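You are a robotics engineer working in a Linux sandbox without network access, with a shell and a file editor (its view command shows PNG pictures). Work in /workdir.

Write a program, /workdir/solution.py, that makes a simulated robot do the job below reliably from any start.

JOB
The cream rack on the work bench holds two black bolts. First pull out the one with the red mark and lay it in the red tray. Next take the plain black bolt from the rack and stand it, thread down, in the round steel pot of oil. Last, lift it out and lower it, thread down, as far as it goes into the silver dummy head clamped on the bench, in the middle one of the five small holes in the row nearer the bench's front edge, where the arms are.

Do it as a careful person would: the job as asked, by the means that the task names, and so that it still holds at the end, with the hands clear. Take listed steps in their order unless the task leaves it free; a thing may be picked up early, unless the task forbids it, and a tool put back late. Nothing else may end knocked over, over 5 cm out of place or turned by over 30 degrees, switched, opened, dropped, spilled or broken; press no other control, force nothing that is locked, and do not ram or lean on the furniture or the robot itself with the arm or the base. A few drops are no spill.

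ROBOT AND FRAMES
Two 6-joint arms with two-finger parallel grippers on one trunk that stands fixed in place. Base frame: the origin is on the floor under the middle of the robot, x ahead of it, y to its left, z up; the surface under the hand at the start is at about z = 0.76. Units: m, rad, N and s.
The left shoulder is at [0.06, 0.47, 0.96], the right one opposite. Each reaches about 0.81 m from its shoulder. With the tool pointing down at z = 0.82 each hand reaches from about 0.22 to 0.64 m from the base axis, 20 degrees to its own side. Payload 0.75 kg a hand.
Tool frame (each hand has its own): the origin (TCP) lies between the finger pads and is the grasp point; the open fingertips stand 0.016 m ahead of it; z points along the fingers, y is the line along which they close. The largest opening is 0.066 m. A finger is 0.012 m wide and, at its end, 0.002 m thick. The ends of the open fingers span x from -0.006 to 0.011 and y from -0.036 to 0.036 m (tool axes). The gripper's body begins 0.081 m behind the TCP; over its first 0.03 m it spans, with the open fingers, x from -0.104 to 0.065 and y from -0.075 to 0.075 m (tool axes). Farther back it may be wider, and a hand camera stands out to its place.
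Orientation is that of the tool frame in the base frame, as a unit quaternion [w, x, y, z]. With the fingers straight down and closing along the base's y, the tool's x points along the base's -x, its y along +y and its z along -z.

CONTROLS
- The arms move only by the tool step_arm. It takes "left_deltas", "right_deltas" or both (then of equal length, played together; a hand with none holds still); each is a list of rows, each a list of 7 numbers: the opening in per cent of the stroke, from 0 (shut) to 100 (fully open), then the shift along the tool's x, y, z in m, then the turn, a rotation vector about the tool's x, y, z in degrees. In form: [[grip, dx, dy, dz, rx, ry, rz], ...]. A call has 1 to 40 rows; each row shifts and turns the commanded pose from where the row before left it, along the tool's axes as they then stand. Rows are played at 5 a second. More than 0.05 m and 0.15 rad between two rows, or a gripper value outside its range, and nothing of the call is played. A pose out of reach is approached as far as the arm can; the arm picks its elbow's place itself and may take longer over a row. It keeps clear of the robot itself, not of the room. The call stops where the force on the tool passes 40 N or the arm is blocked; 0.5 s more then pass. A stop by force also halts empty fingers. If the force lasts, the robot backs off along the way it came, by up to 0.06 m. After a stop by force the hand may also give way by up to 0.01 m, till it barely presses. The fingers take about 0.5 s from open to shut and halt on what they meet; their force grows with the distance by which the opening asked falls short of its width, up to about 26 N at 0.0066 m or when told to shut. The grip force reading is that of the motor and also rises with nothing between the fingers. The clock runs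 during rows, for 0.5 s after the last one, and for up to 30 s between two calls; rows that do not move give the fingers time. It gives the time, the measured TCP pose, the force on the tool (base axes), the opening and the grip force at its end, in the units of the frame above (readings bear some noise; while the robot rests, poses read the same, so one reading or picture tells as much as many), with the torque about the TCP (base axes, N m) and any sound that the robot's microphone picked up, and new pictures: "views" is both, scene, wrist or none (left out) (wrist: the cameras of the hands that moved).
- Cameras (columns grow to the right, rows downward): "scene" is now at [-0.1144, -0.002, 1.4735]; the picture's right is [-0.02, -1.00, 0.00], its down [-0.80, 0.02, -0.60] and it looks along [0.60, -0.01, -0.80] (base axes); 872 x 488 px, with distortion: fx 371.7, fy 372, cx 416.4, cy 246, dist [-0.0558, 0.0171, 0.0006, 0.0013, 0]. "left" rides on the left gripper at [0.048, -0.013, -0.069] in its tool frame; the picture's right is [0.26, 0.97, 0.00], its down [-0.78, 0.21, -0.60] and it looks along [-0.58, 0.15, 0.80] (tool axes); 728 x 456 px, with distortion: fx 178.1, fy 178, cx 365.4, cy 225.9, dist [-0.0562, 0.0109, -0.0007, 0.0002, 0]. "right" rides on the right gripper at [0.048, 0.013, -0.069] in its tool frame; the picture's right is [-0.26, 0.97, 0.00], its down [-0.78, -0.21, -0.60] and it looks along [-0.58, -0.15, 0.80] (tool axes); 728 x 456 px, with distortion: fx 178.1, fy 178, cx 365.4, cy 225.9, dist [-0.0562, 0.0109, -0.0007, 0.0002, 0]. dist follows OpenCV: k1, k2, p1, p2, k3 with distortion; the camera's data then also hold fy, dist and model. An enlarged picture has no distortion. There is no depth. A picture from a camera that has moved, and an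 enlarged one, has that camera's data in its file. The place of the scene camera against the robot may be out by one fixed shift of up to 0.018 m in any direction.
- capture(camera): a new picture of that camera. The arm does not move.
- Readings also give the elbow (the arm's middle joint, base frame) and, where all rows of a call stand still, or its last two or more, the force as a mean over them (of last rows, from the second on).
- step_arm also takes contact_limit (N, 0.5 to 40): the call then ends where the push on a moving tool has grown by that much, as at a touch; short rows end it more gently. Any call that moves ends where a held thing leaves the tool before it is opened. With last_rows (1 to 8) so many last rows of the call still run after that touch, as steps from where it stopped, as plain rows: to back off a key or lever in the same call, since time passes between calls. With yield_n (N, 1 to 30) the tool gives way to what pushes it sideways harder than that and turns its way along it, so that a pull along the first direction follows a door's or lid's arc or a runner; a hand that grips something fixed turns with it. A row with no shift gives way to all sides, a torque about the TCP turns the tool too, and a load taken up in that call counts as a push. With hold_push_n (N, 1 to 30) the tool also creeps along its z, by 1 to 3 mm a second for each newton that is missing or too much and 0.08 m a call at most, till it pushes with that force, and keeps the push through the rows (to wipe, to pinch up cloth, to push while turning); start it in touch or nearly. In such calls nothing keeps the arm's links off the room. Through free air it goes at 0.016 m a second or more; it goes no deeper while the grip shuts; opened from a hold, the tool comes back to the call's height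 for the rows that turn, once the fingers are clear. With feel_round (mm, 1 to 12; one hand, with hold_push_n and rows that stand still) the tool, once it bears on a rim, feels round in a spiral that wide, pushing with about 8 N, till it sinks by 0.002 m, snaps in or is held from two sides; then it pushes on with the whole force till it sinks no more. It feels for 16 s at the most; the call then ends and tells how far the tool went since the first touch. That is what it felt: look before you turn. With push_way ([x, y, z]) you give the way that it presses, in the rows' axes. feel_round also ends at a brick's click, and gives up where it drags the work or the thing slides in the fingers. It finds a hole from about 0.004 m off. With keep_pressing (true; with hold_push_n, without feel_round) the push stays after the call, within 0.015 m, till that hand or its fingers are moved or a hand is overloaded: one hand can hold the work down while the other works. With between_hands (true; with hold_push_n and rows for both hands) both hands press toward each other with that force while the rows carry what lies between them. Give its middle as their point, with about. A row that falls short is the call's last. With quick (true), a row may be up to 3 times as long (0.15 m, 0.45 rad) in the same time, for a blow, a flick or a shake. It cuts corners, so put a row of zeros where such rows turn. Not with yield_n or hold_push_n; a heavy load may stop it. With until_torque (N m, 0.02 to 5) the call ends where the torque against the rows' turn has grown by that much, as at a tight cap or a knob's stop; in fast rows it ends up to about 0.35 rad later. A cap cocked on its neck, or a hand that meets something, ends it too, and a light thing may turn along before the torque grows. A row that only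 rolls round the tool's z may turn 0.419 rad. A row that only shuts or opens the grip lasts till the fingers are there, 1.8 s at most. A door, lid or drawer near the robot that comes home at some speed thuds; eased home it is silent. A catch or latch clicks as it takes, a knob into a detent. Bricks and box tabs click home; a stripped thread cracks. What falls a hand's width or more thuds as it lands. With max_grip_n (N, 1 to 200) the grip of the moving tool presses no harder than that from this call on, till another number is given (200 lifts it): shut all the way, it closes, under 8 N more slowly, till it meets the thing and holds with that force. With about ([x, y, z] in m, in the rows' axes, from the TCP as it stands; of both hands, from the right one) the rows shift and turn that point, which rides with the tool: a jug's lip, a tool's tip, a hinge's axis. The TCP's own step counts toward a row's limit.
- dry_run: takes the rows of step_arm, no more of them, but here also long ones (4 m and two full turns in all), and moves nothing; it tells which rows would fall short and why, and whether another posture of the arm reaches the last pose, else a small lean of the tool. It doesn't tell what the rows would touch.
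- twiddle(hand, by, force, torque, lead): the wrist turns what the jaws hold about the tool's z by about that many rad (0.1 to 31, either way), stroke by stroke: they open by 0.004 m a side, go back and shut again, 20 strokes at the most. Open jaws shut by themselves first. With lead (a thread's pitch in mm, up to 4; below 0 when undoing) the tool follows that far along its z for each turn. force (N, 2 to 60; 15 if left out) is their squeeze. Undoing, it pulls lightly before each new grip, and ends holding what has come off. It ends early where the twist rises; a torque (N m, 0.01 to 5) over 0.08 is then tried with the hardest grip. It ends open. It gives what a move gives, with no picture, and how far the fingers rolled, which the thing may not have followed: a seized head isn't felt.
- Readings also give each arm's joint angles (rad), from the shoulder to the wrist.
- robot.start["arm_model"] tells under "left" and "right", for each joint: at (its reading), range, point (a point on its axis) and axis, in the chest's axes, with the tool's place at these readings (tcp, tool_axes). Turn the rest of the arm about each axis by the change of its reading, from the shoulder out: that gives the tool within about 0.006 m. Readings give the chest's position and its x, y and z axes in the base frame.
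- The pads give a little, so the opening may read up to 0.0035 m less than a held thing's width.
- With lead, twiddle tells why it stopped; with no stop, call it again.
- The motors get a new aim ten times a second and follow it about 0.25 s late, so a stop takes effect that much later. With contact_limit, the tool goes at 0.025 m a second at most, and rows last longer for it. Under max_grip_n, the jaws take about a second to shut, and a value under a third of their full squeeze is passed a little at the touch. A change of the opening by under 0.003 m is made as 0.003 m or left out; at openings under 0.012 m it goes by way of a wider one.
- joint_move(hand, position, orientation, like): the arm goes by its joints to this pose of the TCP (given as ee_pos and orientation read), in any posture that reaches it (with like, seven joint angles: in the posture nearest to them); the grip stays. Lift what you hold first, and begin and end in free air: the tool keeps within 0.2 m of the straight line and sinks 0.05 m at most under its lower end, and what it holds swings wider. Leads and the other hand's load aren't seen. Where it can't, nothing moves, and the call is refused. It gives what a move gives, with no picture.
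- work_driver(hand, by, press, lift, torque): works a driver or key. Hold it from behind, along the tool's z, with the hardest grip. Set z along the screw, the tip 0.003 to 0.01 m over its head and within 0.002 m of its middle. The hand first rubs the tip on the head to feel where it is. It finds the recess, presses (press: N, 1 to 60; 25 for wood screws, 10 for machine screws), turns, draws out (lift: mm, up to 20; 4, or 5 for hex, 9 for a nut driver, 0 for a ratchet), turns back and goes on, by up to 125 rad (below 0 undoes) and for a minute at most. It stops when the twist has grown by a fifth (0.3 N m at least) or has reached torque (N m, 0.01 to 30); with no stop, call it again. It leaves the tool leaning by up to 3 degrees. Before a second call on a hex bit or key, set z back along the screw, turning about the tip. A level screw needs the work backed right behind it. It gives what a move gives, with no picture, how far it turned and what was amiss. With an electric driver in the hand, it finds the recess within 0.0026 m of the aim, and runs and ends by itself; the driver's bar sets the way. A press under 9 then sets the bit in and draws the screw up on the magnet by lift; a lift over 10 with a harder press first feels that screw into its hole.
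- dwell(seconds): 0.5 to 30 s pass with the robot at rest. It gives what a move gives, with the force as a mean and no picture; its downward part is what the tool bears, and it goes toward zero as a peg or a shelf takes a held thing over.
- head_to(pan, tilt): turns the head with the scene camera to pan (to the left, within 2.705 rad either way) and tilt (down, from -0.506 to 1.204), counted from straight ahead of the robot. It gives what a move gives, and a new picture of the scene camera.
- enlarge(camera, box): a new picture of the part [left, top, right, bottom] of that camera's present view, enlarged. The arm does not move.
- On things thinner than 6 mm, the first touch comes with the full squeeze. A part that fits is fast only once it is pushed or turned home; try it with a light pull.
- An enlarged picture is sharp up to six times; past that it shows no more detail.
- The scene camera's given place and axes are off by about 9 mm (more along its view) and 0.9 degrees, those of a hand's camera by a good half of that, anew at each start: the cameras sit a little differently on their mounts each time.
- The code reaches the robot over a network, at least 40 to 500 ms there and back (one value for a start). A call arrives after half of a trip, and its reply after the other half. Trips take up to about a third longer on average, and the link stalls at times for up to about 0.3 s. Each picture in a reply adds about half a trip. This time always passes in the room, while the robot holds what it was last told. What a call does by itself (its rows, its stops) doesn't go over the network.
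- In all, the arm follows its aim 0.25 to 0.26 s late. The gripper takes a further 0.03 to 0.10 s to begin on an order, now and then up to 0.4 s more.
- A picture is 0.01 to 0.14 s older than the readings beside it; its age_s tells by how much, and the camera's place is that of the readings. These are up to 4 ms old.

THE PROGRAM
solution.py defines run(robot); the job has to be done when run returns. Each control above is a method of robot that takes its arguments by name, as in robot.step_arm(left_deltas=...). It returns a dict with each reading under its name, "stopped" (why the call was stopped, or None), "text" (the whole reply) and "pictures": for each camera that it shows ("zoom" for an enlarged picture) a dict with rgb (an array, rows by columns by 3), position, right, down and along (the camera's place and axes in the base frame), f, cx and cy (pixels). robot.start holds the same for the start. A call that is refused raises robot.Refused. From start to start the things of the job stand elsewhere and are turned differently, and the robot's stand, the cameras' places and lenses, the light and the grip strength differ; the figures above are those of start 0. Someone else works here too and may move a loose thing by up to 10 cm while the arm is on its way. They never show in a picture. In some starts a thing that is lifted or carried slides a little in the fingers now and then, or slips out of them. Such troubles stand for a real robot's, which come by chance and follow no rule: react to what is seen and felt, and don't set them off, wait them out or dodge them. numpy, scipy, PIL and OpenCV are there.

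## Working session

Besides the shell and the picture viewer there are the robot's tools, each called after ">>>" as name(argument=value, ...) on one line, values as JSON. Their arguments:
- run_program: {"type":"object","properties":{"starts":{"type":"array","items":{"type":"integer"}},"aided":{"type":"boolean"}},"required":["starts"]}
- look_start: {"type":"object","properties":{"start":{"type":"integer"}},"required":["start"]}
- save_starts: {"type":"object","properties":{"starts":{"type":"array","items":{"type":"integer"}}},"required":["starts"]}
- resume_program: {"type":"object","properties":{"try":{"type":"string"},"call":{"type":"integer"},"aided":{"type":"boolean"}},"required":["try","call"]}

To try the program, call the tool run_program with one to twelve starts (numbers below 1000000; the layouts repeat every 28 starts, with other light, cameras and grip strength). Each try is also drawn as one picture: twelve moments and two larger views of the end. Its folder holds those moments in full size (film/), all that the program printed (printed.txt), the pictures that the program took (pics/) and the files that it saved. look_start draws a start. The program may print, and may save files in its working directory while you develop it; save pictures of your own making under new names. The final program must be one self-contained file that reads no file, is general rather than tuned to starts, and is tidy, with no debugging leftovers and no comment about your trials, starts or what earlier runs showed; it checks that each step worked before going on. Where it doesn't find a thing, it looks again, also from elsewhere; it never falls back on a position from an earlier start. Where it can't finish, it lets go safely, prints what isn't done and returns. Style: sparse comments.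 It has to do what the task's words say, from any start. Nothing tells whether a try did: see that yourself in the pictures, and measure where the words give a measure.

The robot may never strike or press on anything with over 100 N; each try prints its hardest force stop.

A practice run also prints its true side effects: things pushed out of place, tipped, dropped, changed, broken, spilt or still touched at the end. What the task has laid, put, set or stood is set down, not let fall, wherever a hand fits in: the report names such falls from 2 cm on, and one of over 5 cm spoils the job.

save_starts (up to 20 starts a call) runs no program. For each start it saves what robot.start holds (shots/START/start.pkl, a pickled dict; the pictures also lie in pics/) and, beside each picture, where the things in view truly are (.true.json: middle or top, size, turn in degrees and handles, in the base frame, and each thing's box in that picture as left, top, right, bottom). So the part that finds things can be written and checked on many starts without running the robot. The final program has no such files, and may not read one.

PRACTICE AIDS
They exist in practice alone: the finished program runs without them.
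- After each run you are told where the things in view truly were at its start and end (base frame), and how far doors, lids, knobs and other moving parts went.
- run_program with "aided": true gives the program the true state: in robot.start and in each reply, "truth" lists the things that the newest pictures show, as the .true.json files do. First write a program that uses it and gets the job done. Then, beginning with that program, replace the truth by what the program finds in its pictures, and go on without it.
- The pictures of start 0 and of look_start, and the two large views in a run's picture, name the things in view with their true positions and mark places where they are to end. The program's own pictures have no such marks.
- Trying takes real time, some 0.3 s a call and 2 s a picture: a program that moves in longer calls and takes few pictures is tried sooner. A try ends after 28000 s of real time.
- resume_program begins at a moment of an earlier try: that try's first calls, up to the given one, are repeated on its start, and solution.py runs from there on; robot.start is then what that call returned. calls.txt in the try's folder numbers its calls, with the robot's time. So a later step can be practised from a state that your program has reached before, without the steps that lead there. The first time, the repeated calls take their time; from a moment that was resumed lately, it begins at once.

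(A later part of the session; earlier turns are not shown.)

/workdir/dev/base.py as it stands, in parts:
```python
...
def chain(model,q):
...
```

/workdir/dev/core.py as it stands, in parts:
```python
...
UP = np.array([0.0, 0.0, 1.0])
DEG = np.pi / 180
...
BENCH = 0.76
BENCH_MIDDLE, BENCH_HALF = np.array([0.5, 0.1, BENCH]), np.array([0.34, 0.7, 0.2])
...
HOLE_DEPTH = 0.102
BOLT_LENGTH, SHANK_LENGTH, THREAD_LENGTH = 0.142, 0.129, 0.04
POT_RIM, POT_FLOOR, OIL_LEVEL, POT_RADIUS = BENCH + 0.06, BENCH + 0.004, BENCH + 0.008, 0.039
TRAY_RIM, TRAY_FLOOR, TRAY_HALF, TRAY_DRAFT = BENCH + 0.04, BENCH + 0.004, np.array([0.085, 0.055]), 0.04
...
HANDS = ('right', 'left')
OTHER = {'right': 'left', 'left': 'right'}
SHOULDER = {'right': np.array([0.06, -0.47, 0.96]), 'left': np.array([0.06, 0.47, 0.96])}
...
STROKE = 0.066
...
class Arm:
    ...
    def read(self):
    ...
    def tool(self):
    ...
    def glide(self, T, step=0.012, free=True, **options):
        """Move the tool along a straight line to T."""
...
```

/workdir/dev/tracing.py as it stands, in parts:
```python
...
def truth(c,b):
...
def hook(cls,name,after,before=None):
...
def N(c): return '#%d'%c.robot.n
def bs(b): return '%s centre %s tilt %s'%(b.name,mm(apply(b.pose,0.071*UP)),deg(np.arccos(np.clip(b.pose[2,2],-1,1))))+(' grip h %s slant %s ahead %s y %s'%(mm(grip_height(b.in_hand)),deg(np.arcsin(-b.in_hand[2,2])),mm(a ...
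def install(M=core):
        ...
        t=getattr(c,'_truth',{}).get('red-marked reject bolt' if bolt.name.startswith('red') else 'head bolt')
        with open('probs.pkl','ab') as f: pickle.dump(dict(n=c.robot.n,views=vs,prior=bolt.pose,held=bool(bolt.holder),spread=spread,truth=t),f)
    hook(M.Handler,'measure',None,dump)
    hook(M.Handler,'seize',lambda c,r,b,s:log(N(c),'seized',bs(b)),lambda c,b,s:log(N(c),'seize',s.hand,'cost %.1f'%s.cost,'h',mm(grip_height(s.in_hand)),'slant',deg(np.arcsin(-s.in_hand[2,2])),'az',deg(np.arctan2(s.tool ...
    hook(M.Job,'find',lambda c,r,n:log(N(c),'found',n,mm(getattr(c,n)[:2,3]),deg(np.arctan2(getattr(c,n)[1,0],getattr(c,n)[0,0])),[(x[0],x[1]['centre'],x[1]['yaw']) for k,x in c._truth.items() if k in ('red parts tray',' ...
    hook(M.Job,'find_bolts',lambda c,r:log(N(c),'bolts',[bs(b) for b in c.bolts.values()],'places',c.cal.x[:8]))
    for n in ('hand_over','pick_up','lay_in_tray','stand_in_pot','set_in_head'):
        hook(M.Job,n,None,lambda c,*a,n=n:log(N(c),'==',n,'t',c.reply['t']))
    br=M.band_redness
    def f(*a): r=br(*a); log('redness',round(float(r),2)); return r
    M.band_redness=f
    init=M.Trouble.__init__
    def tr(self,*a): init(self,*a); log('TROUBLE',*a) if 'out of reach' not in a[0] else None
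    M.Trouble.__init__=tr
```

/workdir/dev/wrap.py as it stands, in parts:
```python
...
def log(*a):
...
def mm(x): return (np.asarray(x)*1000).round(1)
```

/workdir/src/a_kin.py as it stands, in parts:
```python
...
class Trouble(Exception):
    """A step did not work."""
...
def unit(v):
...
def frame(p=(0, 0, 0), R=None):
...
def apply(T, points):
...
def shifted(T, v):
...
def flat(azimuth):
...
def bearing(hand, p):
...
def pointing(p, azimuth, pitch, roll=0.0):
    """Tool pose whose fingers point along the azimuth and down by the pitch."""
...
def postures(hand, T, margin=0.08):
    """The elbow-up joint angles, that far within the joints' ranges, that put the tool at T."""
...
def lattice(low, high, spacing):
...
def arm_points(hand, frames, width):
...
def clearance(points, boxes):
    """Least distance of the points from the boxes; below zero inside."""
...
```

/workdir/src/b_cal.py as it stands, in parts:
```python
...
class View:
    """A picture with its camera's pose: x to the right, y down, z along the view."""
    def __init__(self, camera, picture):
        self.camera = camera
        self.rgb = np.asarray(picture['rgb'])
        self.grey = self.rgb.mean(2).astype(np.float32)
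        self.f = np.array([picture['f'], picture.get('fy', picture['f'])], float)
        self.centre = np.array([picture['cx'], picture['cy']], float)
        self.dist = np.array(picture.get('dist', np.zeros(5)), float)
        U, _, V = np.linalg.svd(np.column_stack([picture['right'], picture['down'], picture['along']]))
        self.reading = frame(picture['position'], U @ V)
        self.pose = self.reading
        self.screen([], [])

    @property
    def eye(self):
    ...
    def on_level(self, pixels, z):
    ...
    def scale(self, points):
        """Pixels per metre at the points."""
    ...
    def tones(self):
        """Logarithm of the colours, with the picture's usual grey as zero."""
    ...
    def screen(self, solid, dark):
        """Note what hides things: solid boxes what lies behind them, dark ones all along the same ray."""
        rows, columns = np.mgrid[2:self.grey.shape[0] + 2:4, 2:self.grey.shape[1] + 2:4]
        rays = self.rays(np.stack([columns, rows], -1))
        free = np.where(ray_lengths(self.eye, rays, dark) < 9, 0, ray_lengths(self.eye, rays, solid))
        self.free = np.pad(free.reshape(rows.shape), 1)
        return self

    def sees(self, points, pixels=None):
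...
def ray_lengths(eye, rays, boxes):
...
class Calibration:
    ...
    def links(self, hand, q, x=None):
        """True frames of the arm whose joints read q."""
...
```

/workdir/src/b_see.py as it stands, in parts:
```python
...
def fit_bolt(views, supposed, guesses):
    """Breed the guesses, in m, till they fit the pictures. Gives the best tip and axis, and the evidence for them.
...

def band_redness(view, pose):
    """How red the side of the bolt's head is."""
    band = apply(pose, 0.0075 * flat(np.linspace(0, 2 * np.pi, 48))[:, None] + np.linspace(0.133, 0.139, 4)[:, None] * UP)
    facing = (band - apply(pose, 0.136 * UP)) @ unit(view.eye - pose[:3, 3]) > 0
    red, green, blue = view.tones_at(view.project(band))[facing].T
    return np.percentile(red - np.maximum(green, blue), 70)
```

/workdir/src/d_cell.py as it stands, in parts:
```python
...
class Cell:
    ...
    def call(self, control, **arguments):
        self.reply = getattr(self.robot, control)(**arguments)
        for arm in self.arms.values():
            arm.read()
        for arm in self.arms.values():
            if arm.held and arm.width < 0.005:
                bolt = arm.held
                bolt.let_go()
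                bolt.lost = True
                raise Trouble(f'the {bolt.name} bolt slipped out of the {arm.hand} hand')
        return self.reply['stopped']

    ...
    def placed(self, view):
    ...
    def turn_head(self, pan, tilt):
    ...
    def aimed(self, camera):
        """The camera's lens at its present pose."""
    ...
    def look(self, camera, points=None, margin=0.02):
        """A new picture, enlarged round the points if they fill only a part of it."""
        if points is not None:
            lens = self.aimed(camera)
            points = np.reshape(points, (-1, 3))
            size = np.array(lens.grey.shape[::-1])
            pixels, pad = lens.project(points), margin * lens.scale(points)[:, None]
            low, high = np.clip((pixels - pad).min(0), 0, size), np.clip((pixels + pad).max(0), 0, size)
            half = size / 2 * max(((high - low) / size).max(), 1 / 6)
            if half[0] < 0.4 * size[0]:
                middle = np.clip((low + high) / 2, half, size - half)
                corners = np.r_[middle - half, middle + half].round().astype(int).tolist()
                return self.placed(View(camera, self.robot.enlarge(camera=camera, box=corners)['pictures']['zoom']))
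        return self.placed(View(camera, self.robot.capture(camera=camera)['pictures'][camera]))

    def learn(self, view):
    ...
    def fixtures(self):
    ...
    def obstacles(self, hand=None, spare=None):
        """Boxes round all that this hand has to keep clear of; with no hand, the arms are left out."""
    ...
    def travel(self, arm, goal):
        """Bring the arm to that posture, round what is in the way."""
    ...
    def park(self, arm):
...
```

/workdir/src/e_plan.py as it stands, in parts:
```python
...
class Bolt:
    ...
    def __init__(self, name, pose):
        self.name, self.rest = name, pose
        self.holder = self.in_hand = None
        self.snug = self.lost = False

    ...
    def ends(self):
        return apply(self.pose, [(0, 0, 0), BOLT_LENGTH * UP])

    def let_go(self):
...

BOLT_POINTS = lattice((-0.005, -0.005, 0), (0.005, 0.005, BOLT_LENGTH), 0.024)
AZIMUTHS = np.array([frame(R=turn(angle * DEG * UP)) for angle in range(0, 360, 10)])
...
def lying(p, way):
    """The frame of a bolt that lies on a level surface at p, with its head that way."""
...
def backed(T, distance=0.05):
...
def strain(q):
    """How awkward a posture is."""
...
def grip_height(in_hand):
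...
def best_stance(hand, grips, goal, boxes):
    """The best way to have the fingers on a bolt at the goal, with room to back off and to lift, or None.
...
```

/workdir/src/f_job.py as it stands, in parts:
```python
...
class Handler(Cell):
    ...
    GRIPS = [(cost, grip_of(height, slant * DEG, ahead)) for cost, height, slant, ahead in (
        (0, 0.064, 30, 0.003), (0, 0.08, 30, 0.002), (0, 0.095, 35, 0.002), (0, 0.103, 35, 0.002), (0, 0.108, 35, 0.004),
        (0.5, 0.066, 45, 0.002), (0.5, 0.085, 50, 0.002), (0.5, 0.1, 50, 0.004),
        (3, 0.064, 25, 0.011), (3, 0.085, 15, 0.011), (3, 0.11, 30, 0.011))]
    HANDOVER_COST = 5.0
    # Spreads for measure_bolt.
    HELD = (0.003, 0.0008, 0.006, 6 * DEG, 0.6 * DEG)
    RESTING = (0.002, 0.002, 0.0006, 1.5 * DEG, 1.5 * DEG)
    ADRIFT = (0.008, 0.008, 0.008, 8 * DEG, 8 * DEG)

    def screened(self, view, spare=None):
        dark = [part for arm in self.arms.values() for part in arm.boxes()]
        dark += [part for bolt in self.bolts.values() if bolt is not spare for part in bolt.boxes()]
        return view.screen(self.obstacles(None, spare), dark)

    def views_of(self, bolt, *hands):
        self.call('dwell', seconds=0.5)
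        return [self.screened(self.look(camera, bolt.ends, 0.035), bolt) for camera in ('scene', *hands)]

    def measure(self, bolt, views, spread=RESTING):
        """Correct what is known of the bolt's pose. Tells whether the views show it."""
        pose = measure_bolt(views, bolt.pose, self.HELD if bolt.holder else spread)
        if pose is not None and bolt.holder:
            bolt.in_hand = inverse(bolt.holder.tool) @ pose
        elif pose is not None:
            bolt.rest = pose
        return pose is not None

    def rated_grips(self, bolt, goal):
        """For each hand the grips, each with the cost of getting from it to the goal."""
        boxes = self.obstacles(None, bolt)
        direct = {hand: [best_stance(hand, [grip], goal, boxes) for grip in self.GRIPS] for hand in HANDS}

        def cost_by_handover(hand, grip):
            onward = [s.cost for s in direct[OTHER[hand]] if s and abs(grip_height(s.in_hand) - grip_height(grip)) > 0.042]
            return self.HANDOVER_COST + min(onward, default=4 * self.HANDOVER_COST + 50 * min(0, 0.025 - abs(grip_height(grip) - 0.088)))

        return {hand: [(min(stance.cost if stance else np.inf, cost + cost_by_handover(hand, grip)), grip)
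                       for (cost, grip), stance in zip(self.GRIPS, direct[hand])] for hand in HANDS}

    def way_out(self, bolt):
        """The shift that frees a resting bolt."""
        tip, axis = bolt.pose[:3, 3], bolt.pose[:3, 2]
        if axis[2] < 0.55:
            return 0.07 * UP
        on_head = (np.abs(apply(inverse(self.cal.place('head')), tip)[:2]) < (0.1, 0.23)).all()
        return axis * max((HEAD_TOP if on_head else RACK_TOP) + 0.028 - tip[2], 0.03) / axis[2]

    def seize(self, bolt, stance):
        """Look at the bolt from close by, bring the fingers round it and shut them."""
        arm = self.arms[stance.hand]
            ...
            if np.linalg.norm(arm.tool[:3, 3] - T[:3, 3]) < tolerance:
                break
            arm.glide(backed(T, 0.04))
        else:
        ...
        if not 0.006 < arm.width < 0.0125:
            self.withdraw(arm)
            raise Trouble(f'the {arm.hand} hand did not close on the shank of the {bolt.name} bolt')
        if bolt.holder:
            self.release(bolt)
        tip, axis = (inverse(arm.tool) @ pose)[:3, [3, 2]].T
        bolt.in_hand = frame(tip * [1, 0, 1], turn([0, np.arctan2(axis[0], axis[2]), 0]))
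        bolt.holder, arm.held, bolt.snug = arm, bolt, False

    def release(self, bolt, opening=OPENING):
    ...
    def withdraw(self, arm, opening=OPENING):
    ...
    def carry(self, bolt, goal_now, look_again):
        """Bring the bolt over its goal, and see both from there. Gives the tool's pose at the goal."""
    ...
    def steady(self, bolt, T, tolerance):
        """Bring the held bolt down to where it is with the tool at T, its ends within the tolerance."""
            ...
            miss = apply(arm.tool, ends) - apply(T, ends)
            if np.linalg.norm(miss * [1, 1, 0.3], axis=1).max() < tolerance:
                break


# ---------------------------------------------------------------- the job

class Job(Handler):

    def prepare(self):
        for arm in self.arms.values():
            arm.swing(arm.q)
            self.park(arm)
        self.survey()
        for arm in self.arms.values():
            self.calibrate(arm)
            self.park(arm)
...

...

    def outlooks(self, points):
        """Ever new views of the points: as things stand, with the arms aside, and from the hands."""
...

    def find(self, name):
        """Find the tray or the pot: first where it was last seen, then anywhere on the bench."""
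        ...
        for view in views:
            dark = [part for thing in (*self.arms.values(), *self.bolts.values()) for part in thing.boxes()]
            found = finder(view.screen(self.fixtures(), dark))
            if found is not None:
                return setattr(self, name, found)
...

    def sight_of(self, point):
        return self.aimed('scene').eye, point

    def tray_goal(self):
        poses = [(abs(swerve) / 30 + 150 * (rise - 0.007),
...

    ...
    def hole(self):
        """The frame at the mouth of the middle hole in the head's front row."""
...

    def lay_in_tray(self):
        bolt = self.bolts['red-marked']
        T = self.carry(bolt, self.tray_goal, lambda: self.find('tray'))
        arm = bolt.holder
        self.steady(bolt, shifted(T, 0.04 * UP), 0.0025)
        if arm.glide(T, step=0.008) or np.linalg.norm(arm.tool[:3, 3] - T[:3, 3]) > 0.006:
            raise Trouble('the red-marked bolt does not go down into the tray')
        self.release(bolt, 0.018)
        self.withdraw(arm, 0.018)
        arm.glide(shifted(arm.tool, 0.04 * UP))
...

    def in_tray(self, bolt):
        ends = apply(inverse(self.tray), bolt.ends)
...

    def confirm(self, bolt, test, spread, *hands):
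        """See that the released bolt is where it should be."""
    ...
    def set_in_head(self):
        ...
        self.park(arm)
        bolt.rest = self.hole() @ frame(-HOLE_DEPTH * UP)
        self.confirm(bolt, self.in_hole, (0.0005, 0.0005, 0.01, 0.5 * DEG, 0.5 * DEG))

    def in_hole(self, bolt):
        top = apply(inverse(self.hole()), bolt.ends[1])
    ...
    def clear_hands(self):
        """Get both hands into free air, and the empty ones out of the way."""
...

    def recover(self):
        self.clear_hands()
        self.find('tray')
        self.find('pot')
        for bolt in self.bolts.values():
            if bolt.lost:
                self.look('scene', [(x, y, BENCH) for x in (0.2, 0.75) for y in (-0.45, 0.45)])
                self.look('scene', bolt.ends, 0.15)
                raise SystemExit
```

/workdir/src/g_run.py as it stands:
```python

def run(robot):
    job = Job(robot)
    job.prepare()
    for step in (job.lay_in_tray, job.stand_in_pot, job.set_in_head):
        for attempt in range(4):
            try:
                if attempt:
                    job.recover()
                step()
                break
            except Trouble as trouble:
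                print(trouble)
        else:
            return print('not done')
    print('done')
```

```bash
cd /workdir; python - <<'E'
def sub(f,a,b):
    s=open(f).read(); assert s.count(a)==1,(f,a,s.count(a)); open(f,'w').write(s.replace(a,b))
sub('src/b_see.py','''def band_redness(''','''def resting_between(ends, boxes):
    """Tips, axes and odds for fit_bolt, of bolts whose ends are guessed and which should rest on the boxes."""
    tips, heads = ends[:, :3], ends[:, 3:]
    axes = unit(heads - tips)
    lower = np.where(axes[:, 2:] > 0, tips, heads)
    floor = np.full(len(ends), BENCH)
    for T, half in boxes:
        over = (np.abs((lower - T[:3, 3]) @ T[:3, :2]) < half[:2]).all(1) & (lower[:, 2] > T[2, 3] + half[2] - 0.01)
        floor = np.where(over, np.maximum(floor, T[2, 3] + half[2]), floor)
    odds = np.log1p(((lower[:, 2] - floor - 0.005) / 0.005) ** 2) + np.minimum(np.abs(axes[:, 2]) * 4, 0.7)
    odds += ((np.linalg.norm(heads - tips, axis=1) - BOLT_LENGTH) / 0.01) ** 2
    odds += 10 * (np.abs(lower - BENCH_MIDDLE) > BENCH_HALF).any(1)
    return (tips + heads - BOLT_LENGTH * axes) / 2, axes, odds


def fit_resting(views, guesses, boxes):
    tip, axis, evidence, sight = fit_bolt(views, lambda ends: resting_between(ends, boxes), guesses)
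    fit_resting.last = evidence, sight
    if evidence < max(3.5 * len(views), 0.3 * sight):
        return None
    return pointing(tip, np.arctan2(axis[1], axis[0]), -np.arcsin(axis[2]))


def spot_bolt(view, boxes):
    """The frame of a bolt anywhere in the view, or None. Its distance is a guess."""
    random, count = np.random.default_rng(0), 200000
    width = int(0.02 * view.scale(view.on_level([view.centre], BENCH))[0])
    rows, columns = np.nonzero(cv2.morphologyEx(view.tones[..., 0], cv2.MORPH_BLACKHAT, np.ones((width, width))) > 0.4)
    rays = view.rays(random.choice(np.c_[np.r_[columns, 0], np.r_[rows, 0]], 10000))
    ground = view.eye + rays * (ray_lengths(view.eye, rays, boxes)[:, None] - 0.005)
    shown = np.flatnonzero(view.sees(ground) & (np.abs(ground - BENCH_MIDDLE) < BENCH_HALF).all(1))
    if not len(shown):
        return None
    pick = random.choice(shown, count)
    rise = random.uniform(0, np.pi / 2, (count, 1)) * (random.uniform(size=(count, 1)) < 0.6)
    ways = np.cos(rise) * flat(random.uniform(0, 2 * np.pi, count)) + np.sin(rise) * UP
    along = random.uniform(0, BOLT_LENGTH, (count, 1)) * ways
    height = np.where(random.uniform(size=count) < 0.6, BENCH + 0.005, ground[pick, 2]) + along[:, 2]
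    lower = view.eye + rays[pick] * ((height - view.eye[2]) / rays[pick, 2])[:, None] - along
    upper = lower + BOLT_LENGTH * ways
    return fit_resting([view], np.where(random.uniform(size=(count, 1)) < 0.6, np.c_[lower, upper], np.c_[upper, lower]), boxes)


def triangulate_bolt(views, eye, ends, boxes):
    """The frame of a bolt whose ends, either way round, lie about on the rays from the eye through these."""
    random = np.random.default_rng(0)
    rays = unit(ends - eye)
    guesses = eye + rays * (BENCH + 0.2 * random.uniform(size=(300000, 2, 1)) ** 3 - eye[2]) / rays[:, 2:]
    guesses += random.normal(0, 0.002, guesses.shape) + random.normal(0, 0.01, (len(guesses), 2, 1)) * unit(ends[1] - ends[0])
    guesses = guesses[np.abs(np.linalg.norm(guesses[:, 1] - guesses[:, 0], axis=1) - BOLT_LENGTH) < 0.005][:30000]
    return fit_resting(views, np.vstack([guesses, guesses[:, ::-1]]).reshape(-1, 6), boxes)


def band_redness(''')

sub('src/d_cell.py','''                return self.placed(View(camera, self.robot.enlarge(camera=camera, box=corners)['pictures']['zoom']))
        return self.placed(View(camera, self.robot.capture(camera=camera)['pictures'][camera]))
''','''                picture = self.robot.enlarge(camera=camera, box=corners)['pictures']['zoom']
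        view = self.placed(View(camera, picture or self.robot.capture(camera=camera)['pictures'][camera]))
        view.arms = [part for arm in self.arms.values() for part in arm.boxes()]
        return view
''')
sub('src/d_cell.py','''fill only a part of it."""
''','''fill only a part of it."""
        picture = None
''')
sub('src/b_cal.py','''        self.pose = self.reading
        self.screen([], [])
''','''        self.pose = self.reading
        self.arms = []
        self.screen([], [])
''')
sub('src/b_cal.py','''solid boxes what lies behind them, dark ones all along the same ray."""''','''solid boxes what lies behind them, dark ones and the arms all along the ray."""''')
sub('src/b_cal.py',"ray_lengths(self.eye, rays, dark) < 9","ray_lengths(self.eye, rays, dark + self.arms) < 9")
E
python - <<'E'
s=open('/workdir/src/f_job.py').read()
def sub(a,b):
    global s
    assert s.count(a)==1,(a,s.count(a)); s=s.replace(a,b)
def cut(a,b,new):
    global s
    i=s.index(a); j=s.index(b,i) if b else len(s); s=s[:i]+new+s[j:]
cut("    def screened(","    def views_of(",'''    def screened(self, view, spare=None):
        dark = [part for bolt in self.bolts.values() if bolt is not spare for part in bolt.boxes()]
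        return view.screen(self.obstacles(None, spare), dark)

    def sight_of(self, point):
        return self.aimed('scene').eye, point

    def outlooks(self, points, margin=0.03):
        """Ever new views of the points: as things stand, with the arms aside, and from the hands."""
        yield self.look('scene', points, margin)
        for arm in self.arms.values():
            self.park(arm)
        for pan in (0.3, -0.3, 0.0):
            self.turn_head(pan, 0.85)
            yield self.look('scene', points, margin)
        yield from self.hand_views(np.mean(points, axis=0), 0.26)

    def hand_views(self, point, distance):
        """Views of the point from each free hand, the nearer one first."""
        for arm in sorted(self.arms.values(), key=lambda arm: np.linalg.norm(SHOULDER[arm.hand] - point)):
            boxes = self.obstacles(arm.hand)
            poses = [backed(pointing(point, bearing(arm.hand, point), pitch * DEG), distance + more)
                     for more in (0, 0.05, 0.1) for pitch in (80, 65, 50)]
            q = next((q for T in poses for q in postures(arm.hand, T) if strain(q) < 2
                      and clearance(arm_points(arm.hand, links(arm.hand, q), STROKE), boxes) > 0.04), None)
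            if not arm.held and q is not None:
                arm.grip(STROKE)
                self.travel(arm, q)
                self.call('dwell', seconds=0.5)
                view = self.look(arm.hand)
                self.park(arm)
                yield view

    def search(self, bolt):
        """Find a bolt that has fallen or been moved: roughly with the scene camera, then with a hand's camera too."""
        last = np.clip(bolt.ends.mean(0), (0.3, -0.45, BENCH), (0.7, 0.55, BENCH + 0.03))
        places = sorted(lattice((0.33, -0.4, BENCH), (0.63, 0.5, BENCH), 0.31), key=lambda p: np.linalg.norm(p - last))
        boxes = self.obstacles(None, bolt)
        for view in itertools.chain((self.look('scene', p, 0.22) for p in [last, *places]), self.outlooks(last, 0.22)):
            rough = spot_bolt(self.screened(view, bolt), boxes)
            if rough is None:
                continue
            ends = apply(rough, BOLT_ENDS)
            views = [self.screened(self.look('scene', ends, 0.06), bolt)]
            for close in self.hand_views(ends.mean(0), 0.17):
                views.append(self.screened(close, bolt))
                pose = triangulate_bolt(views, view.eye, ends, boxes)
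                if pose is not None:
                    bolt.rest, bolt.lost = pose, False
                    return
        raise Trouble(f'the {bolt.name} bolt is not in sight')

''')
cut("    def outlooks(self, points):","    def find(self","")
cut("    def sight_of(self, point):\n        return self.aimed('scene').eye, point\n\n    def tray_goal","    def tray_goal","")
sub('''            dark = [part for thing in (*self.arms.values(), *self.bolts.values()) for part in thing.boxes()]
            found = finder(view.screen(self.fixtures(), dark))
''','''            found = finder(view.screen(self.fixtures(), [part for bolt in self.bolts.values() for part in bolt.boxes()]))
''')
cut("    def rated_grips(","    def way_out(",'''    def rated_grips(self, bolt, goal):
        """For each hand the grips, each with the cost of getting from it to the goal."""
        boxes = self.obstacles(None, bolt)
        direct = {hand: [best_stance(hand, [grip], goal, boxes) for grip in self.GRIPS] for hand in HANDS}

        def cost_by_handover(hand, grip):
            onward = [s.cost for s in direct[OTHER[hand]] if s and abs(grip_height(s.in_hand) - grip_height(grip)) > 0.042]
            return self.HANDOVER_COST + min(onward, default=4 * self.HANDOVER_COST + 50 * min(0, 0.025 - abs(grip_height(grip) - 0.088)))

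        return {hand: [(min(stance.cost if stance else np.inf, cost + cost_by_handover(hand, grip)), grip)
                       for (cost, grip), stance in zip(self.GRIPS, direct[hand])] for hand in HANDS}

''')
sub('''        bolt.holder, arm.held, bolt.snug = arm, bolt, False
''','''        bolt.holder, arm.held = arm, bolt
        bolt.snug = bolt.set_down = False
''')
sub('''        bolt.let_go()
        arm.grip(opening)
''','''        bolt.let_go()
        bolt.set_down = True
        arm.grip(opening)
''')
cut("    def lay_in_tray(","    def in_tray(",'''    def lay_in_tray(self):
        bolt = self.bolts['red-marked']
        arm = self.lay(bolt, self.tray_goal, lambda: self.find('tray'))
        self.find('tray')
        way = self.tray[:3, 0] * np.sign(self.tray[:3, 0] @ bolt.pose[:3, 2])
        bolt.rest = lying(self.tray[:3, 3] + (TRAY_FLOOR - TRAY_RIM) * UP, way)
        self.confirm(bolt, self.in_tray, self.ROLLED, arm.hand)

''')
sub('''    ADRIFT = ''','''    ROLLED = (0.001, 0.025, 0.006, DEG, 12 * DEG)
    STOOD = (0.003, 0.003, 0.0006, 3 * DEG, 3 * DEG)
    SUNK = (0.0005, 0.0005, 0.01, 0.5 * DEG, 0.5 * DEG)
    ADRIFT = ''')
sub('''            if np.linalg.norm(miss * [1, 1, 0.3], axis=1).max() < tolerance:
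                break
''','''            if np.linalg.norm(miss * [1, 1, 0.3], axis=1).max() < tolerance:
                break

    def lay(self, bolt, goal_now, look_again):
        """Lay the bolt down at its goal. Gives the arm that did it."""
        T = self.carry(bolt, goal_now, look_again)
        arm = bolt.holder
        self.steady(bolt, shifted(T, 0.04 * UP), 0.0025)
        if arm.glide(T, step=0.008) or np.linalg.norm(arm.tool[:3, 3] - T[:3, 3]) > 0.006:
            raise Trouble(f'the {bolt.name} bolt does not go down to its place')
        self.release(bolt, 0.018)
        self.withdraw(arm, 0.018)
        arm.glide(shifted(arm.tool, 0.04 * UP))
        return arm
''')
sub('''        self.withdraw(arm)
        self.confirm(bolt, self.in_pot, (0.003, 0.003, 0.0006, 3 * DEG, 3 * DEG), arm.hand)
''','''        self.withdraw(arm)
        bolt.rest = frame((*bolt.pose[:2, 3], POT_FLOOR))
        self.find('pot')
        self.confirm(bolt, self.in_pot, self.STOOD, arm.hand)
''')
sub('''        self.park(arm)
        bolt.rest = self.hole() @ frame(-HOLE_DEPTH * UP)
        self.confirm(bolt, self.in_hole, (0.0005, 0.0005, 0.01, 0.5 * DEG, 0.5 * DEG))
''','''        bolt.rest = self.hole() @ frame(-HOLE_DEPTH * UP)
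        self.park(arm)
        self.confirm(bolt, self.in_hole, self.SUNK)
''')
cut("    def recover(",None,'''    def recover(self):
        """Take stock after a mishap."""
        self.clear_hands()
        self.find('tray')
        self.find('pot')
        for bolt in self.bolts.values():
            if not bolt.holder and (bolt.lost or not self.measure(bolt, self.views_of(bolt))):
                bolt.lost, bolt.snug = True, False
        for bolt in self.bolts.values():
            if bolt.lost:
                self.search(bolt)

    def persist(self, step, name=None, in_place=None):
        """Try the step till it has worked. A bolt that fell into its place is left there only in the end."""
        for attempt in range(self.ATTEMPTS):
            try:
                if attempt and name:
                    self.recover()
                    bolt = self.bolts[name]
                    if not bolt.holder and in_place(bolt) and (bolt.set_down or attempt > 3):
                        return True
                step()
                return True
            except (Trouble, self.robot.Refused) as trouble:
                print(f'Trouble: {trouble}')
        return False
''')
sub('''class Job(Handler):

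''','''class Job(Handler):

    ATTEMPTS = 10

''')
open('/workdir/src/f_job.py','w').write(s)
s=open('/workdir/src/e_plan.py').read()
sub("self.snug = self.lost = False","self.snug = self.lost = self.set_down = False")
sub("apply(self.pose, [(0, 0, 0), BOLT_LENGTH * UP])","apply(self.pose, BOLT_ENDS)")
sub("BOLT_POINTS = ","BOLT_ENDS = np.outer((0, BOLT_LENGTH), UP)\nBOLT_POINTS = ")
open('/workdir/src/e_plan.py','w').write(s)
open('/workdir/src/g_run.py','w').write('''

def run(robot):
    job = Job(robot)
    steps = {'finding the things on the bench': (job.prepare,),
             'laying the red-marked bolt in the tray': (job.lay_in_tray, 'red-marked', job.in_tray),
             'standing the plain bolt in the oil': (job.stand_in_pot, 'plain', job.in_pot),
             'lowering the plain bolt into the dummy head': (job.set_in_head, 'plain', job.in_hole)}
    for count, step in enumerate(steps.values()):
        if not job.persist(*step):
            print('Not done:', '; '.join(list(steps)[count:]))
            return
    print('Done')
''')
s=open('/workdir/dev/tracing.py').read()
sub("    br=M.band_redness","""    fr=M.fit_resting
    def g(views,*a):
        r=fr(views,*a); log('  fit_resting',[v.camera for v in views],np.round(M.fit_resting.last,1),None if r is None else mm(apply(r,BOLT_ENDS)).round().tolist()); return r
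    M.fit_resting=g
    hook(M.Handler,'search',lambda c,r,b:log(N(c),'searched',bs(b),truth(c,b)),lambda c,b:log(N(c),'== search',bs(b)))
    br=M.band_redness""")
open('/workdir/dev/tracing.py','w').write(s)
E
cd /workdir; bash dev/go.sh; python -c "import sys; sys.path.insert(0,'dev'); import core, tracing"
```

```text
(no output)
```

>>> run_program(starts=[8,9,10,11,12,13], aided=true)

```text
start 8: the program ran to its end; ended at 339 s after 171 calls; force stops 0; side effects: none; picture: runs/023_start8/film.png
truly, at the start (base frame, m): red-marked reject bolt middle [0.55, -0.312, 0.837], turned 48.0 degrees; reject tray top [0.292, 0.096, 0.764], turned -51.0 degrees; head bolt middle [0.5, -0.268, 0.837], turned -90.0 degrees; steel oil pot middle [0.301, -0.235, 0.79], turned -142.0 degrees; red parts tray middle [0.292, 0.096, 0.78], turned -51.0 degrees; dummy head on the bench middle [0.63, 0.033, 0.843], turned -90.0 degrees; black run-in button middle [0.515, -0.403, 0.836], slid to -0.0 (shut 0.0, open 0.004); green run-out button middle [0.515, -0.463, 0.836], slid to -0.0 (shut 0.0, open 0.004)
truly, at the end (base frame, m): red-marked reject bolt middle [0.293, 0.103, 0.771], turned -140.0 degrees; reject tray top [0.292, 0.096, 0.764], turned -51.0 degrees; head bolt middle [0.582, 0.046, 0.843], turned -84.0 degrees; steel oil pot middle [0.301, -0.235, 0.79], turned -142.0 degrees; probe tool zero button middle [0.518, 0.403, 1.016], slid to -0.0 (shut 0.0, open 0.004); probe tool slide switch middle [0.518, 0.447, 1.016], slid to 0.0 (shut 0.0, open 0.012); multi-probe tool middle [0.531, 0.535, 0.973], turned -90.0 degrees; black run-in button middle [0.515, -0.403, 0.836], slid to -0.0 (shut 0.0, open 0.004); fourth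 probe middle [0.52, 0.439, 0.845], slid to -0.0 (shut 0.0, open 0.014); green run-out button middle [0.515, -0.463, 0.836], slid to -0.0 (shut 0.0, open 0.004); third probe middle [0.52, 0.535, 0.845], slid to -0.0 (shut 0.0, open 0.014); second probe middle [0.52, 0.631, 0.845], slid to -0.0 (shut 0.0, open 0.014); main switch middle [0.655, -0.433, 0.844], turned to 90.0 degrees (shut 0.0, open 90.0)
truly, parts that move: black run-in button slides from 0 (shut) to 4 (open) mm: -0 at the start, -0 to -0 on the way, -0 at the end; green run-out button slides from 0 (shut) to 4 (open) mm: -0 at the start, -0 to -0 on the way, -0 at the end; main switch turns from 0 (shut) to 90 (open) degrees: 90 at the start, 90 to 90 on the way, 90 at the end; probe tool zero button slides from 0 (shut) to 4 (open) mm: -0 at the start, -0 to -0 on the way, -0 at the end; probe tool slide switch slides from 0 (shut) to 12 (open) mm: 0 at the start, 0 to 0 on the way, 0 at the end; fourth probe slides from 0 (shut) to 14 (open) mm: -0 at the start, -0 to -0 on the way, -0 at the end; second probe slides from 0 (shut) to 14 (open) mm: -0 at the start, -0 to -0 on the way, -0 at the end; third probe slides from 0 (shut) to 14 (open) mm: -0 at the start, -0 to -0 on the way, -0 at the end
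Done

start 9: the program ran to its end; ended at 386 s after 180 calls; force stops 4, the hardest at 40 N; side effects: bolt is still touched; picture: runs/023_start9/film.png
truly, at the start (base frame, m): red-marked reject bolt middle [0.55, -0.312, 0.837], turned 48.0 degrees; reject tray top [0.388, 0.132, 0.764], turned -47.0 degrees; head bolt middle [0.5, -0.268, 0.837], turned -90.0 degrees; steel oil pot middle [0.363, -0.21, 0.79], turned 71.0 degrees; black run-in button middle [0.515, -0.402, 0.836], slid to -0.0 (shut 0.0, open 0.004); red parts tray middle [0.388, 0.132, 0.78], turned -47.0 degrees; green run-out button middle [0.515, -0.462, 0.836], slid to -0.0 (shut 0.0, open 0.004); bolt rack middle [0.6, -0.29, 0.79], turned -90.0 degrees; dummy head on the bench middle [0.63, 0.033, 0.843], turned -90.0 degrees; main switch middle [0.655, -0.432, 0.844], turned to 90.0 degrees (shut 0.0, open 90.0); right seat foot middle [0.52, 0.391, 0.89], slid to -0.0 (shut 0.0, open 0.003); red emergency stop button middle [0.75, -0.432, 0.857], slid to 0.0 (shut 0.0, open 0.008); fourth probe middle [0.52, 0.439, 0.845], slid to -0.0 (shut 0.0, open 0.014)
truly, at the end (base frame, m): red-marked reject bolt middle [0.388, 0.134, 0.771], turned 43.0 degrees; reject tray top [0.388, 0.129, 0.764], turned -47.0 degrees; head bolt middle [0.569, 0.053, 0.953], turned -129.0 degrees; steel oil pot middle [0.363, -0.21, 0.79], turned 71.0 degrees; dummy head on the bench front row third hole top [0.583, 0.045, 0.772], turned -90.0 degrees; dummy head on the bench middle [0.63, 0.033, 0.843], turned -90.0 degrees; probe tool zero button middle [0.518, 0.403, 1.016], slid to -0.0 (shut 0.0, open 0.004); probe tool slide switch middle [0.518, 0.447, 1.016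], slid to 0.0 (shut 0.0, open 0.012); multi-probe tool middle [0.531, 0.535, 0.973], turned -90.0 degrees; red parts tray middle [0.388, 0.129, 0.78], turned -47.0 degrees; fourth probe middle [0.52, 0.439, 0.845], slid to -0.0 (shut 0.0, open 0.014); third probe middle [0.52, 0.535, 0.845], slid to -0.0 (shut 0.0, open 0.014); bolt rack middle [0.6, -0.29, 0.79], turned -90.0 degrees; paint brush middle [0.885, 0.16, 0.768], turned -86.0 degrees; second probe middle [0.52, 0.631, 0.845], slid to -0.0 (shut 0.0, open 0.014)
truly, parts that move: black run-in button slides from 0 (shut) to 4 (open) mm: -0 at the start, -0 to -0 on the way, -0 at the end; green run-out button slides from 0 (shut) to 4 (open) mm: -0 at the start, -0 to -0 on the way, -0 at the end; main switch turns from 0 (shut) to 90 (open) degrees: 90 at the start, 90 to 90 on the way, 90 at the end; right seat foot slides from 0 (shut) to 3 (open) mm: -0 at the start, -0 to -0 on the way, -0 at the end; red emergency stop button slides from 0 (shut) to 8 (open) mm: 0 at the start, 0 to 0 on the way, 0 at the end; fourth probe slides from 0 (shut) to 14 (open) mm: -0 at the start, -0 to -0 on the way, -0 at the end; third probe slides from 0 (shut) to 14 (open) mm: -0 at the start, -0 to -0 on the way, -0 at the end; second probe slides from 0 (shut) to 14 (open) mm: -0 at the start, -0 to -0 on the way, -0 at the end
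Trouble: the right arm was stopped
Trouble: the right arm was stopped on its way
Trouble: the right arm was stopped
Trouble: the right arm was stopped on its way
Trouble: a pose is out of reach
Trouble: a pose is out of reach
Trouble: a pose is out of reach
Trouble: a pose is out of reach
Trouble: a pose is out of reach
Trouble: a pose is out of reach
Not done: lowering the plain bolt into the dummy head

start 10: the program ran to its end; ended at 538 s after 263 calls; force stops 0; side effects: none; picture: runs/023_start10/film.png
truly, at the start (base frame, m): red-marked reject bolt middle [0.55, -0.312, 0.837], turned 48.0 degrees; reject tray top [0.327, 0.067, 0.764], turned -105.0 degrees; head bolt middle [0.5, -0.268, 0.837], turned -90.0 degrees; steel oil pot middle [0.42, -0.184, 0.79], turned 8.0 degrees; red parts tray middle [0.327, 0.067, 0.78], turned -105.0 degrees; black run-in button middle [0.515, -0.402, 0.836], slid to -0.0 (shut 0.0, open 0.004); green run-out button middle [0.515, -0.462, 0.836], slid to -0.0 (shut 0.0, open 0.004); bolt rack middle [0.6, -0.29, 0.79], turned -90.0 degrees; main switch middle [0.655, -0.432, 0.844], turned to 90.0 degrees (shut 0.0, open 90.0); probe tool zero button middle [0.518, 0.403, 1.016], slid to -0.0 (shut 0.0, open 0.004); dummy head on the bench middle [0.63, 0.033, 0.843], turned -90.0 degrees; right seat foot middle [0.52, 0.391, 0.89], slid to -0.0 (shut 0.0, open 0.003)
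truly, at the end (base frame, m): red-marked reject bolt middle [0.316, 0.069, 0.771], turned -4.0 degrees; reject tray top [0.327, 0.067, 0.764], turned -105.0 degrees; head bolt middle [0.431, -0.166, 0.813], turned -73.0 degrees; steel oil pot middle [0.42, -0.184, 0.79], turned 7.0 degrees; dummy head on the bench front row third hole top [0.583, 0.045, 0.772], turned -90.0 degrees; probe tool zero button middle [0.518, 0.403, 1.016], slid to -0.0 (shut 0.0, open 0.004); probe tool slide switch middle [0.518, 0.447, 1.016], slid to 0.0 (shut 0.0, open 0.012); multi-probe tool middle [0.531, 0.535, 0.973], turned -90.0 degrees; black run-in button middle [0.515, -0.402, 0.836], slid to -0.0 (shut 0.0, open 0.004); fourth probe middle [0.52, 0.439, 0.845], slid to -0.0 (shut 0.0, open 0.014); green run-out button middle [0.515, -0.462, 0.836], slid to -0.0 (shut 0.0, open 0.004); third probe middle [0.52, 0.535, 0.845], slid to -0.0 (shut 0.0, open 0.014); second probe middle [0.52, 0.631, 0.845], slid to -0.0 (shut 0.0, open 0.014); main switch middle [0.655, -0.432, 0.844], turned to 90.0 degrees (shut 0.0, open 90.0); bolt rack middle [0.6, -0.29, 0.79], turned -90.0 degrees
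truly, parts that move: black run-in button slides from 0 (shut) to 4 (open) mm: -0 at the start, -0 to -0 on the way, -0 at the end; green run-out button slides from 0 (shut) to 4 (open) mm: -0 at the start, -0 to -0 on the way, -0 at the end; main switch turns from 0 (shut) to 90 (open) degrees: 90 at the start, 90 to 90 on the way, 90 at the end; probe tool zero button slides from 0 (shut) to 4 (open) mm: -0 at the start, -0 to -0 on the way, -0 at the end; right seat foot slides from 0 (shut) to 3 (open) mm: -0 at the start, -0 to -0 on the way, -0 at the end; fourth probe slides from 0 (shut) to 14 (open) mm: -0 at the start, -0 to -0 on the way, -0 at the end; third probe slides from 0 (shut) to 14 (open) mm: -0 at the start, -0 to -0 on the way, -0 at the end; second probe slides from 0 (shut) to 14 (open) mm: -0 at the start, -0 to -0 on the way, -0 at the end
Trouble: the plain bolt is not where it was
Trouble: no hand can get at the plain bolt
Trouble: no hand can get at the plain bolt
Trouble: no hand can get at the plain bolt
Trouble: no hand can get at the plain bolt
Trouble: no hand can get at the plain bolt
Trouble: no hand can get at the plain bolt
Trouble: no hand can get at the plain bolt
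Trouble: no hand can get at the plain bolt
Trouble: no hand can get at the plain bolt
Not done: lowering the plain bolt into the dummy head

start 11: the program ran to its end; ended at 358 s after 157 calls; force stops 0; side effects: none; picture: runs/023_start11/film.png
truly, at the start (base frame, m): red-marked reject bolt middle [0.55, -0.262, 0.837], turned 48.0 degrees; reject tray top [0.354, 0.09, 0.764], turned -68.0 degrees; head bolt middle [0.5, -0.218, 0.837], turned -90.0 degrees; steel oil pot middle [0.364, -0.1, 0.79], turned 158.0 degrees; black run-in button middle [0.515, -0.353, 0.836], slid to -0.0 (shut 0.0, open 0.004); red parts tray middle [0.354, 0.09, 0.78], turned -68.0 degrees; green run-out button middle [0.515, -0.413, 0.836], slid to -0.0 (shut 0.0, open 0.004); bolt rack middle [0.6, -0.24, 0.79], turned -90.0 degrees; main switch middle [0.655, -0.383, 0.844], turned to 90.0 degrees (shut 0.0, open 90.0); dummy head on the bench middle [0.63, 0.083, 0.843], turned -90.0 degrees
truly, at the end (base frame, m): red-marked reject bolt middle [0.356, 0.094, 0.771], turned -139.0 degrees; reject tray top [0.354, 0.09, 0.764], turned -68.0 degrees; head bolt middle [0.582, 0.096, 0.843], turned -41.0 degrees; steel oil pot middle [0.364, -0.1, 0.79], turned 158.0 degrees; probe tool zero button middle [0.518, 0.453, 1.016], slid to -0.0 (shut 0.0, open 0.004); probe tool slide switch middle [0.518, 0.497, 1.016], slid to 0.0 (shut 0.0, open 0.012); multi-probe tool middle [0.531, 0.585, 0.973], turned -90.0 degrees; fourth probe middle [0.52, 0.489, 0.845], slid to -0.0 (shut 0.0, open 0.014); green run-out button middle [0.515, -0.413, 0.836], slid to -0.0 (shut 0.0, open 0.004); black run-in button middle [0.515, -0.353, 0.836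], slid to -0.0 (shut 0.0, open 0.004); third probe middle [0.52, 0.585, 0.845], slid to -0.0 (shut 0.0, open 0.014); second probe middle [0.52, 0.681, 0.845], slid to -0.0 (shut 0.0, open 0.014)
truly, parts that move: black run-in button slides from 0 (shut) to 4 (open) mm: -0 at the start, -0 to -0 on the way, -0 at the end; green run-out button slides from 0 (shut) to 4 (open) mm: -0 at the start, -0 to -0 on the way, -0 at the end; main switch turns from 0 (shut) to 90 (open) degrees: 90 at the start, 90 to 90 on the way, 90 at the end; right seat foot slides from 0 (shut) to 3 (open) mm: -0 at the start, -0 to -0 on the way, -0 at the end; fourth probe slides from 0 (shut) to 14 (open) mm: -0 at the start, -0 to -0 on the way, -0 at the end; third probe slides from 0 (shut) to 14 (open) mm: -0 at the start, -0 to -0 on the way, -0 at the end; second probe slides from 0 (shut) to 14 (open) mm: -0 at the start, -0 to -0 on the way, -0 at the end; probe tool zero button slides from 0 (shut) to 4 (open) mm: -0 at the start, -0 to -0 on the way, -0 at the end
Done

start 12: the program ran to its end; ended at 375 s after 179 calls; force stops 0; side effects: none; picture: runs/023_start12/film.png
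truly, at the start (base frame, m): red-marked reject bolt middle [0.55, -0.312, 0.837], turned 48.0 degrees; reject tray top [0.377, 0.215, 0.764], turned -133.0 degrees; head bolt middle [0.5, -0.268, 0.837], turned -90.0 degrees; steel oil pot middle [0.306, -0.257, 0.79], turned -143.0 degrees; red parts tray middle [0.377, 0.215, 0.78], turned -133.0 degrees; black run-in button middle [0.515, -0.403, 0.836], slid to -0.0 (shut 0.0, open 0.004); green run-out button middle [0.515, -0.463, 0.836], slid to -0.0 (shut 0.0, open 0.004); probe tool zero button middle [0.518, 0.403, 1.016], slid to -0.0 (shut 0.0, open 0.004); dummy head on the bench middle [0.63, 0.033, 0.843], turned -90.0 degrees; bolt rack middle [0.6, -0.29, 0.79], turned -90.0 degrees; fifth probe middle [0.52, 0.343, 0.845], slid to -0.0 (shut 0.0, open 0.014)
truly, at the end (base frame, m): red-marked reject bolt middle [0.38, 0.217, 0.771], turned -41.0 degrees; reject tray top [0.377, 0.215, 0.764], turned -133.0 degrees; head bolt middle [0.582, 0.044, 0.843], turned -89.0 degrees; steel oil pot middle [0.306, -0.257, 0.79], turned -143.0 degrees; probe tool zero button middle [0.518, 0.403, 1.016], slid to -0.0 (shut 0.0, open 0.004); probe tool slide switch middle [0.518, 0.447, 1.016], slid to 0.0 (shut 0.0, open 0.012); multi-probe tool middle [0.531, 0.535, 0.973], turned -90.0 degrees; right seat foot middle [0.52, 0.391, 0.89], slid to -0.0 (shut 0.0, open 0.003); black run-in button middle [0.515, -0.403, 0.836], slid to -0.0 (shut 0.0, open 0.004); fourth probe middle [0.52, 0.439, 0.845], slid to -0.0 (shut 0.0, open 0.014); green run-out button middle [0.515, -0.463, 0.836], slid to -0.0 (shut 0.0, open 0.004); third probe middle [0.52, 0.535, 0.845], slid to -0.0 (shut 0.0, open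 0.014); red parts tray middle [0.377, 0.215, 0.78], turned -133.0 degrees; second probe middle [0.52, 0.631, 0.845], slid to -0.0 (shut 0.0, open 0.014); main switch middle [0.655, -0.433, 0.844], turned to 90.0 degrees (shut 0.0, open 90.0)
truly, parts that move: black run-in button slides from 0 (shut) to 4 (open) mm: -0 at the start, -0 to -0 on the way, -0 at the end; green run-out button slides from 0 (shut) to 4 (open) mm: -0 at the start, -0 to -0 on the way, -0 at the end; probe tool zero button slides from 0 (shut) to 4 (open) mm: -0 at the start, -0 to -0 on the way, -0 at the end; fifth probe slides from 0 (shut) to 14 (open) mm: -0 at the start, -0 to -0 on the way, -0 at the end; right seat foot slides from 0 (shut) to 3 (open) mm: -0 at the start, -0 to -0 on the way, -0 at the end; main switch turns from 0 (shut) to 90 (open) degrees: 90 at the start, 90 to 90 on the way, 90 at the end; probe tool slide switch slides from 0 (shut) to 12 (open) mm: 0 at the start, 0 to 0 on the way, 0 at the end; fourth probe slides from 0 (shut) to 14 (open) mm: -0 at the start, -0 to -0 on the way, -0 at the end
Done

start 13: the program ran to its end; ended at 314 s after 134 calls; force stops 0; side effects: none; picture: runs/023_start13/film.png
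truly, at the start (base frame, m): red-marked reject bolt middle [0.55, -0.212, 0.837], turned 48.0 degrees; reject tray top [0.286, 0.186, 0.764], turned 115.0 degrees; head bolt middle [0.5, -0.168, 0.837], turned -90.0 degrees; steel oil pot middle [0.298, -0.004, 0.79], turned -22.0 degrees; red parts tray middle [0.286, 0.186, 0.78], turned 115.0 degrees; dummy head on the bench middle [0.63, 0.133, 0.843], turned -90.0 degrees; probe tool zero button middle [0.518, 0.503, 1.016], slid to -0.0 (shut 0.0, open 0.004); probe tool slide switch middle [0.518, 0.547, 1.016], slid to 0.0 (shut 0.0, open 0.012)
truly, at the end (base frame, m): red-marked reject bolt middle [0.313, 0.203, 0.771], turned 36.0 degrees; reject tray top [0.286, 0.186, 0.764], turned 115.0 degrees; head bolt middle [0.582, 0.146, 0.843], turned 1.0 degrees; steel oil pot middle [0.298, -0.004, 0.79], turned -22.0 degrees; probe tool zero button middle [0.518, 0.503, 1.016], slid to -0.0 (shut 0.0, open 0.004); probe tool slide switch middle [0.518, 0.547, 1.016], slid to 0.0 (shut 0.0, open 0.012); right seat foot middle [0.52, 0.491, 0.89], slid to -0.0 (shut 0.0, open 0.003); multi-probe tool middle [0.531, 0.635, 0.973], turned -90.0 degrees; fifth probe middle [0.52, 0.443, 0.845], slid to -0.0 (shut 0.0, open 0.014); green run-out button middle [0.515, -0.363, 0.836], slid to -0.0 (shut 0.0, open 0.004); fourth probe middle [0.52, 0.539, 0.845], slid to -0.0 (shut 0.0, open 0.014); black run-in button middle [0.515, -0.303, 0.836], slid to -0.0 (shut 0.0, open 0.004); red parts tray middle [0.286, 0.186, 0.78], turned 115.0 degrees; third probe middle [0.52, 0.635, 0.845], slid to -0.0 (shut 0.0, open 0.014)
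truly, parts that move: probe tool zero button slides from 0 (shut) to 4 (open) mm: -0 at the start, -0 to -0 on the way, -0 at the end; probe tool slide switch slides from 0 (shut) to 12 (open) mm: 0 at the start, 0 to 0 on the way, 0 at the end; green run-out button slides from 0 (shut) to 4 (open) mm: -0 at the start, -0 to -0 on the way, -0 at the end; black run-in button slides from 0 (shut) to 4 (open) mm: -0 at the start, -0 to -0 on the way, -0 at the end; fourth probe slides from 0 (shut) to 14 (open) mm: -0 at the start, -0 to -0 on the way, -0 at the end; third probe slides from 0 (shut) to 14 (open) mm: -0 at the start, -0 to -0 on the way, -0 at the end; main switch turns from 0 (shut) to 90 (open) degrees: 90 at the start, 90 to 90 on the way, 90 at the end; red emergency stop button slides from 0 (shut) to 8 (open) mm: 0 at the start, 0 to 0 on the way, 0 at the end
Done
```

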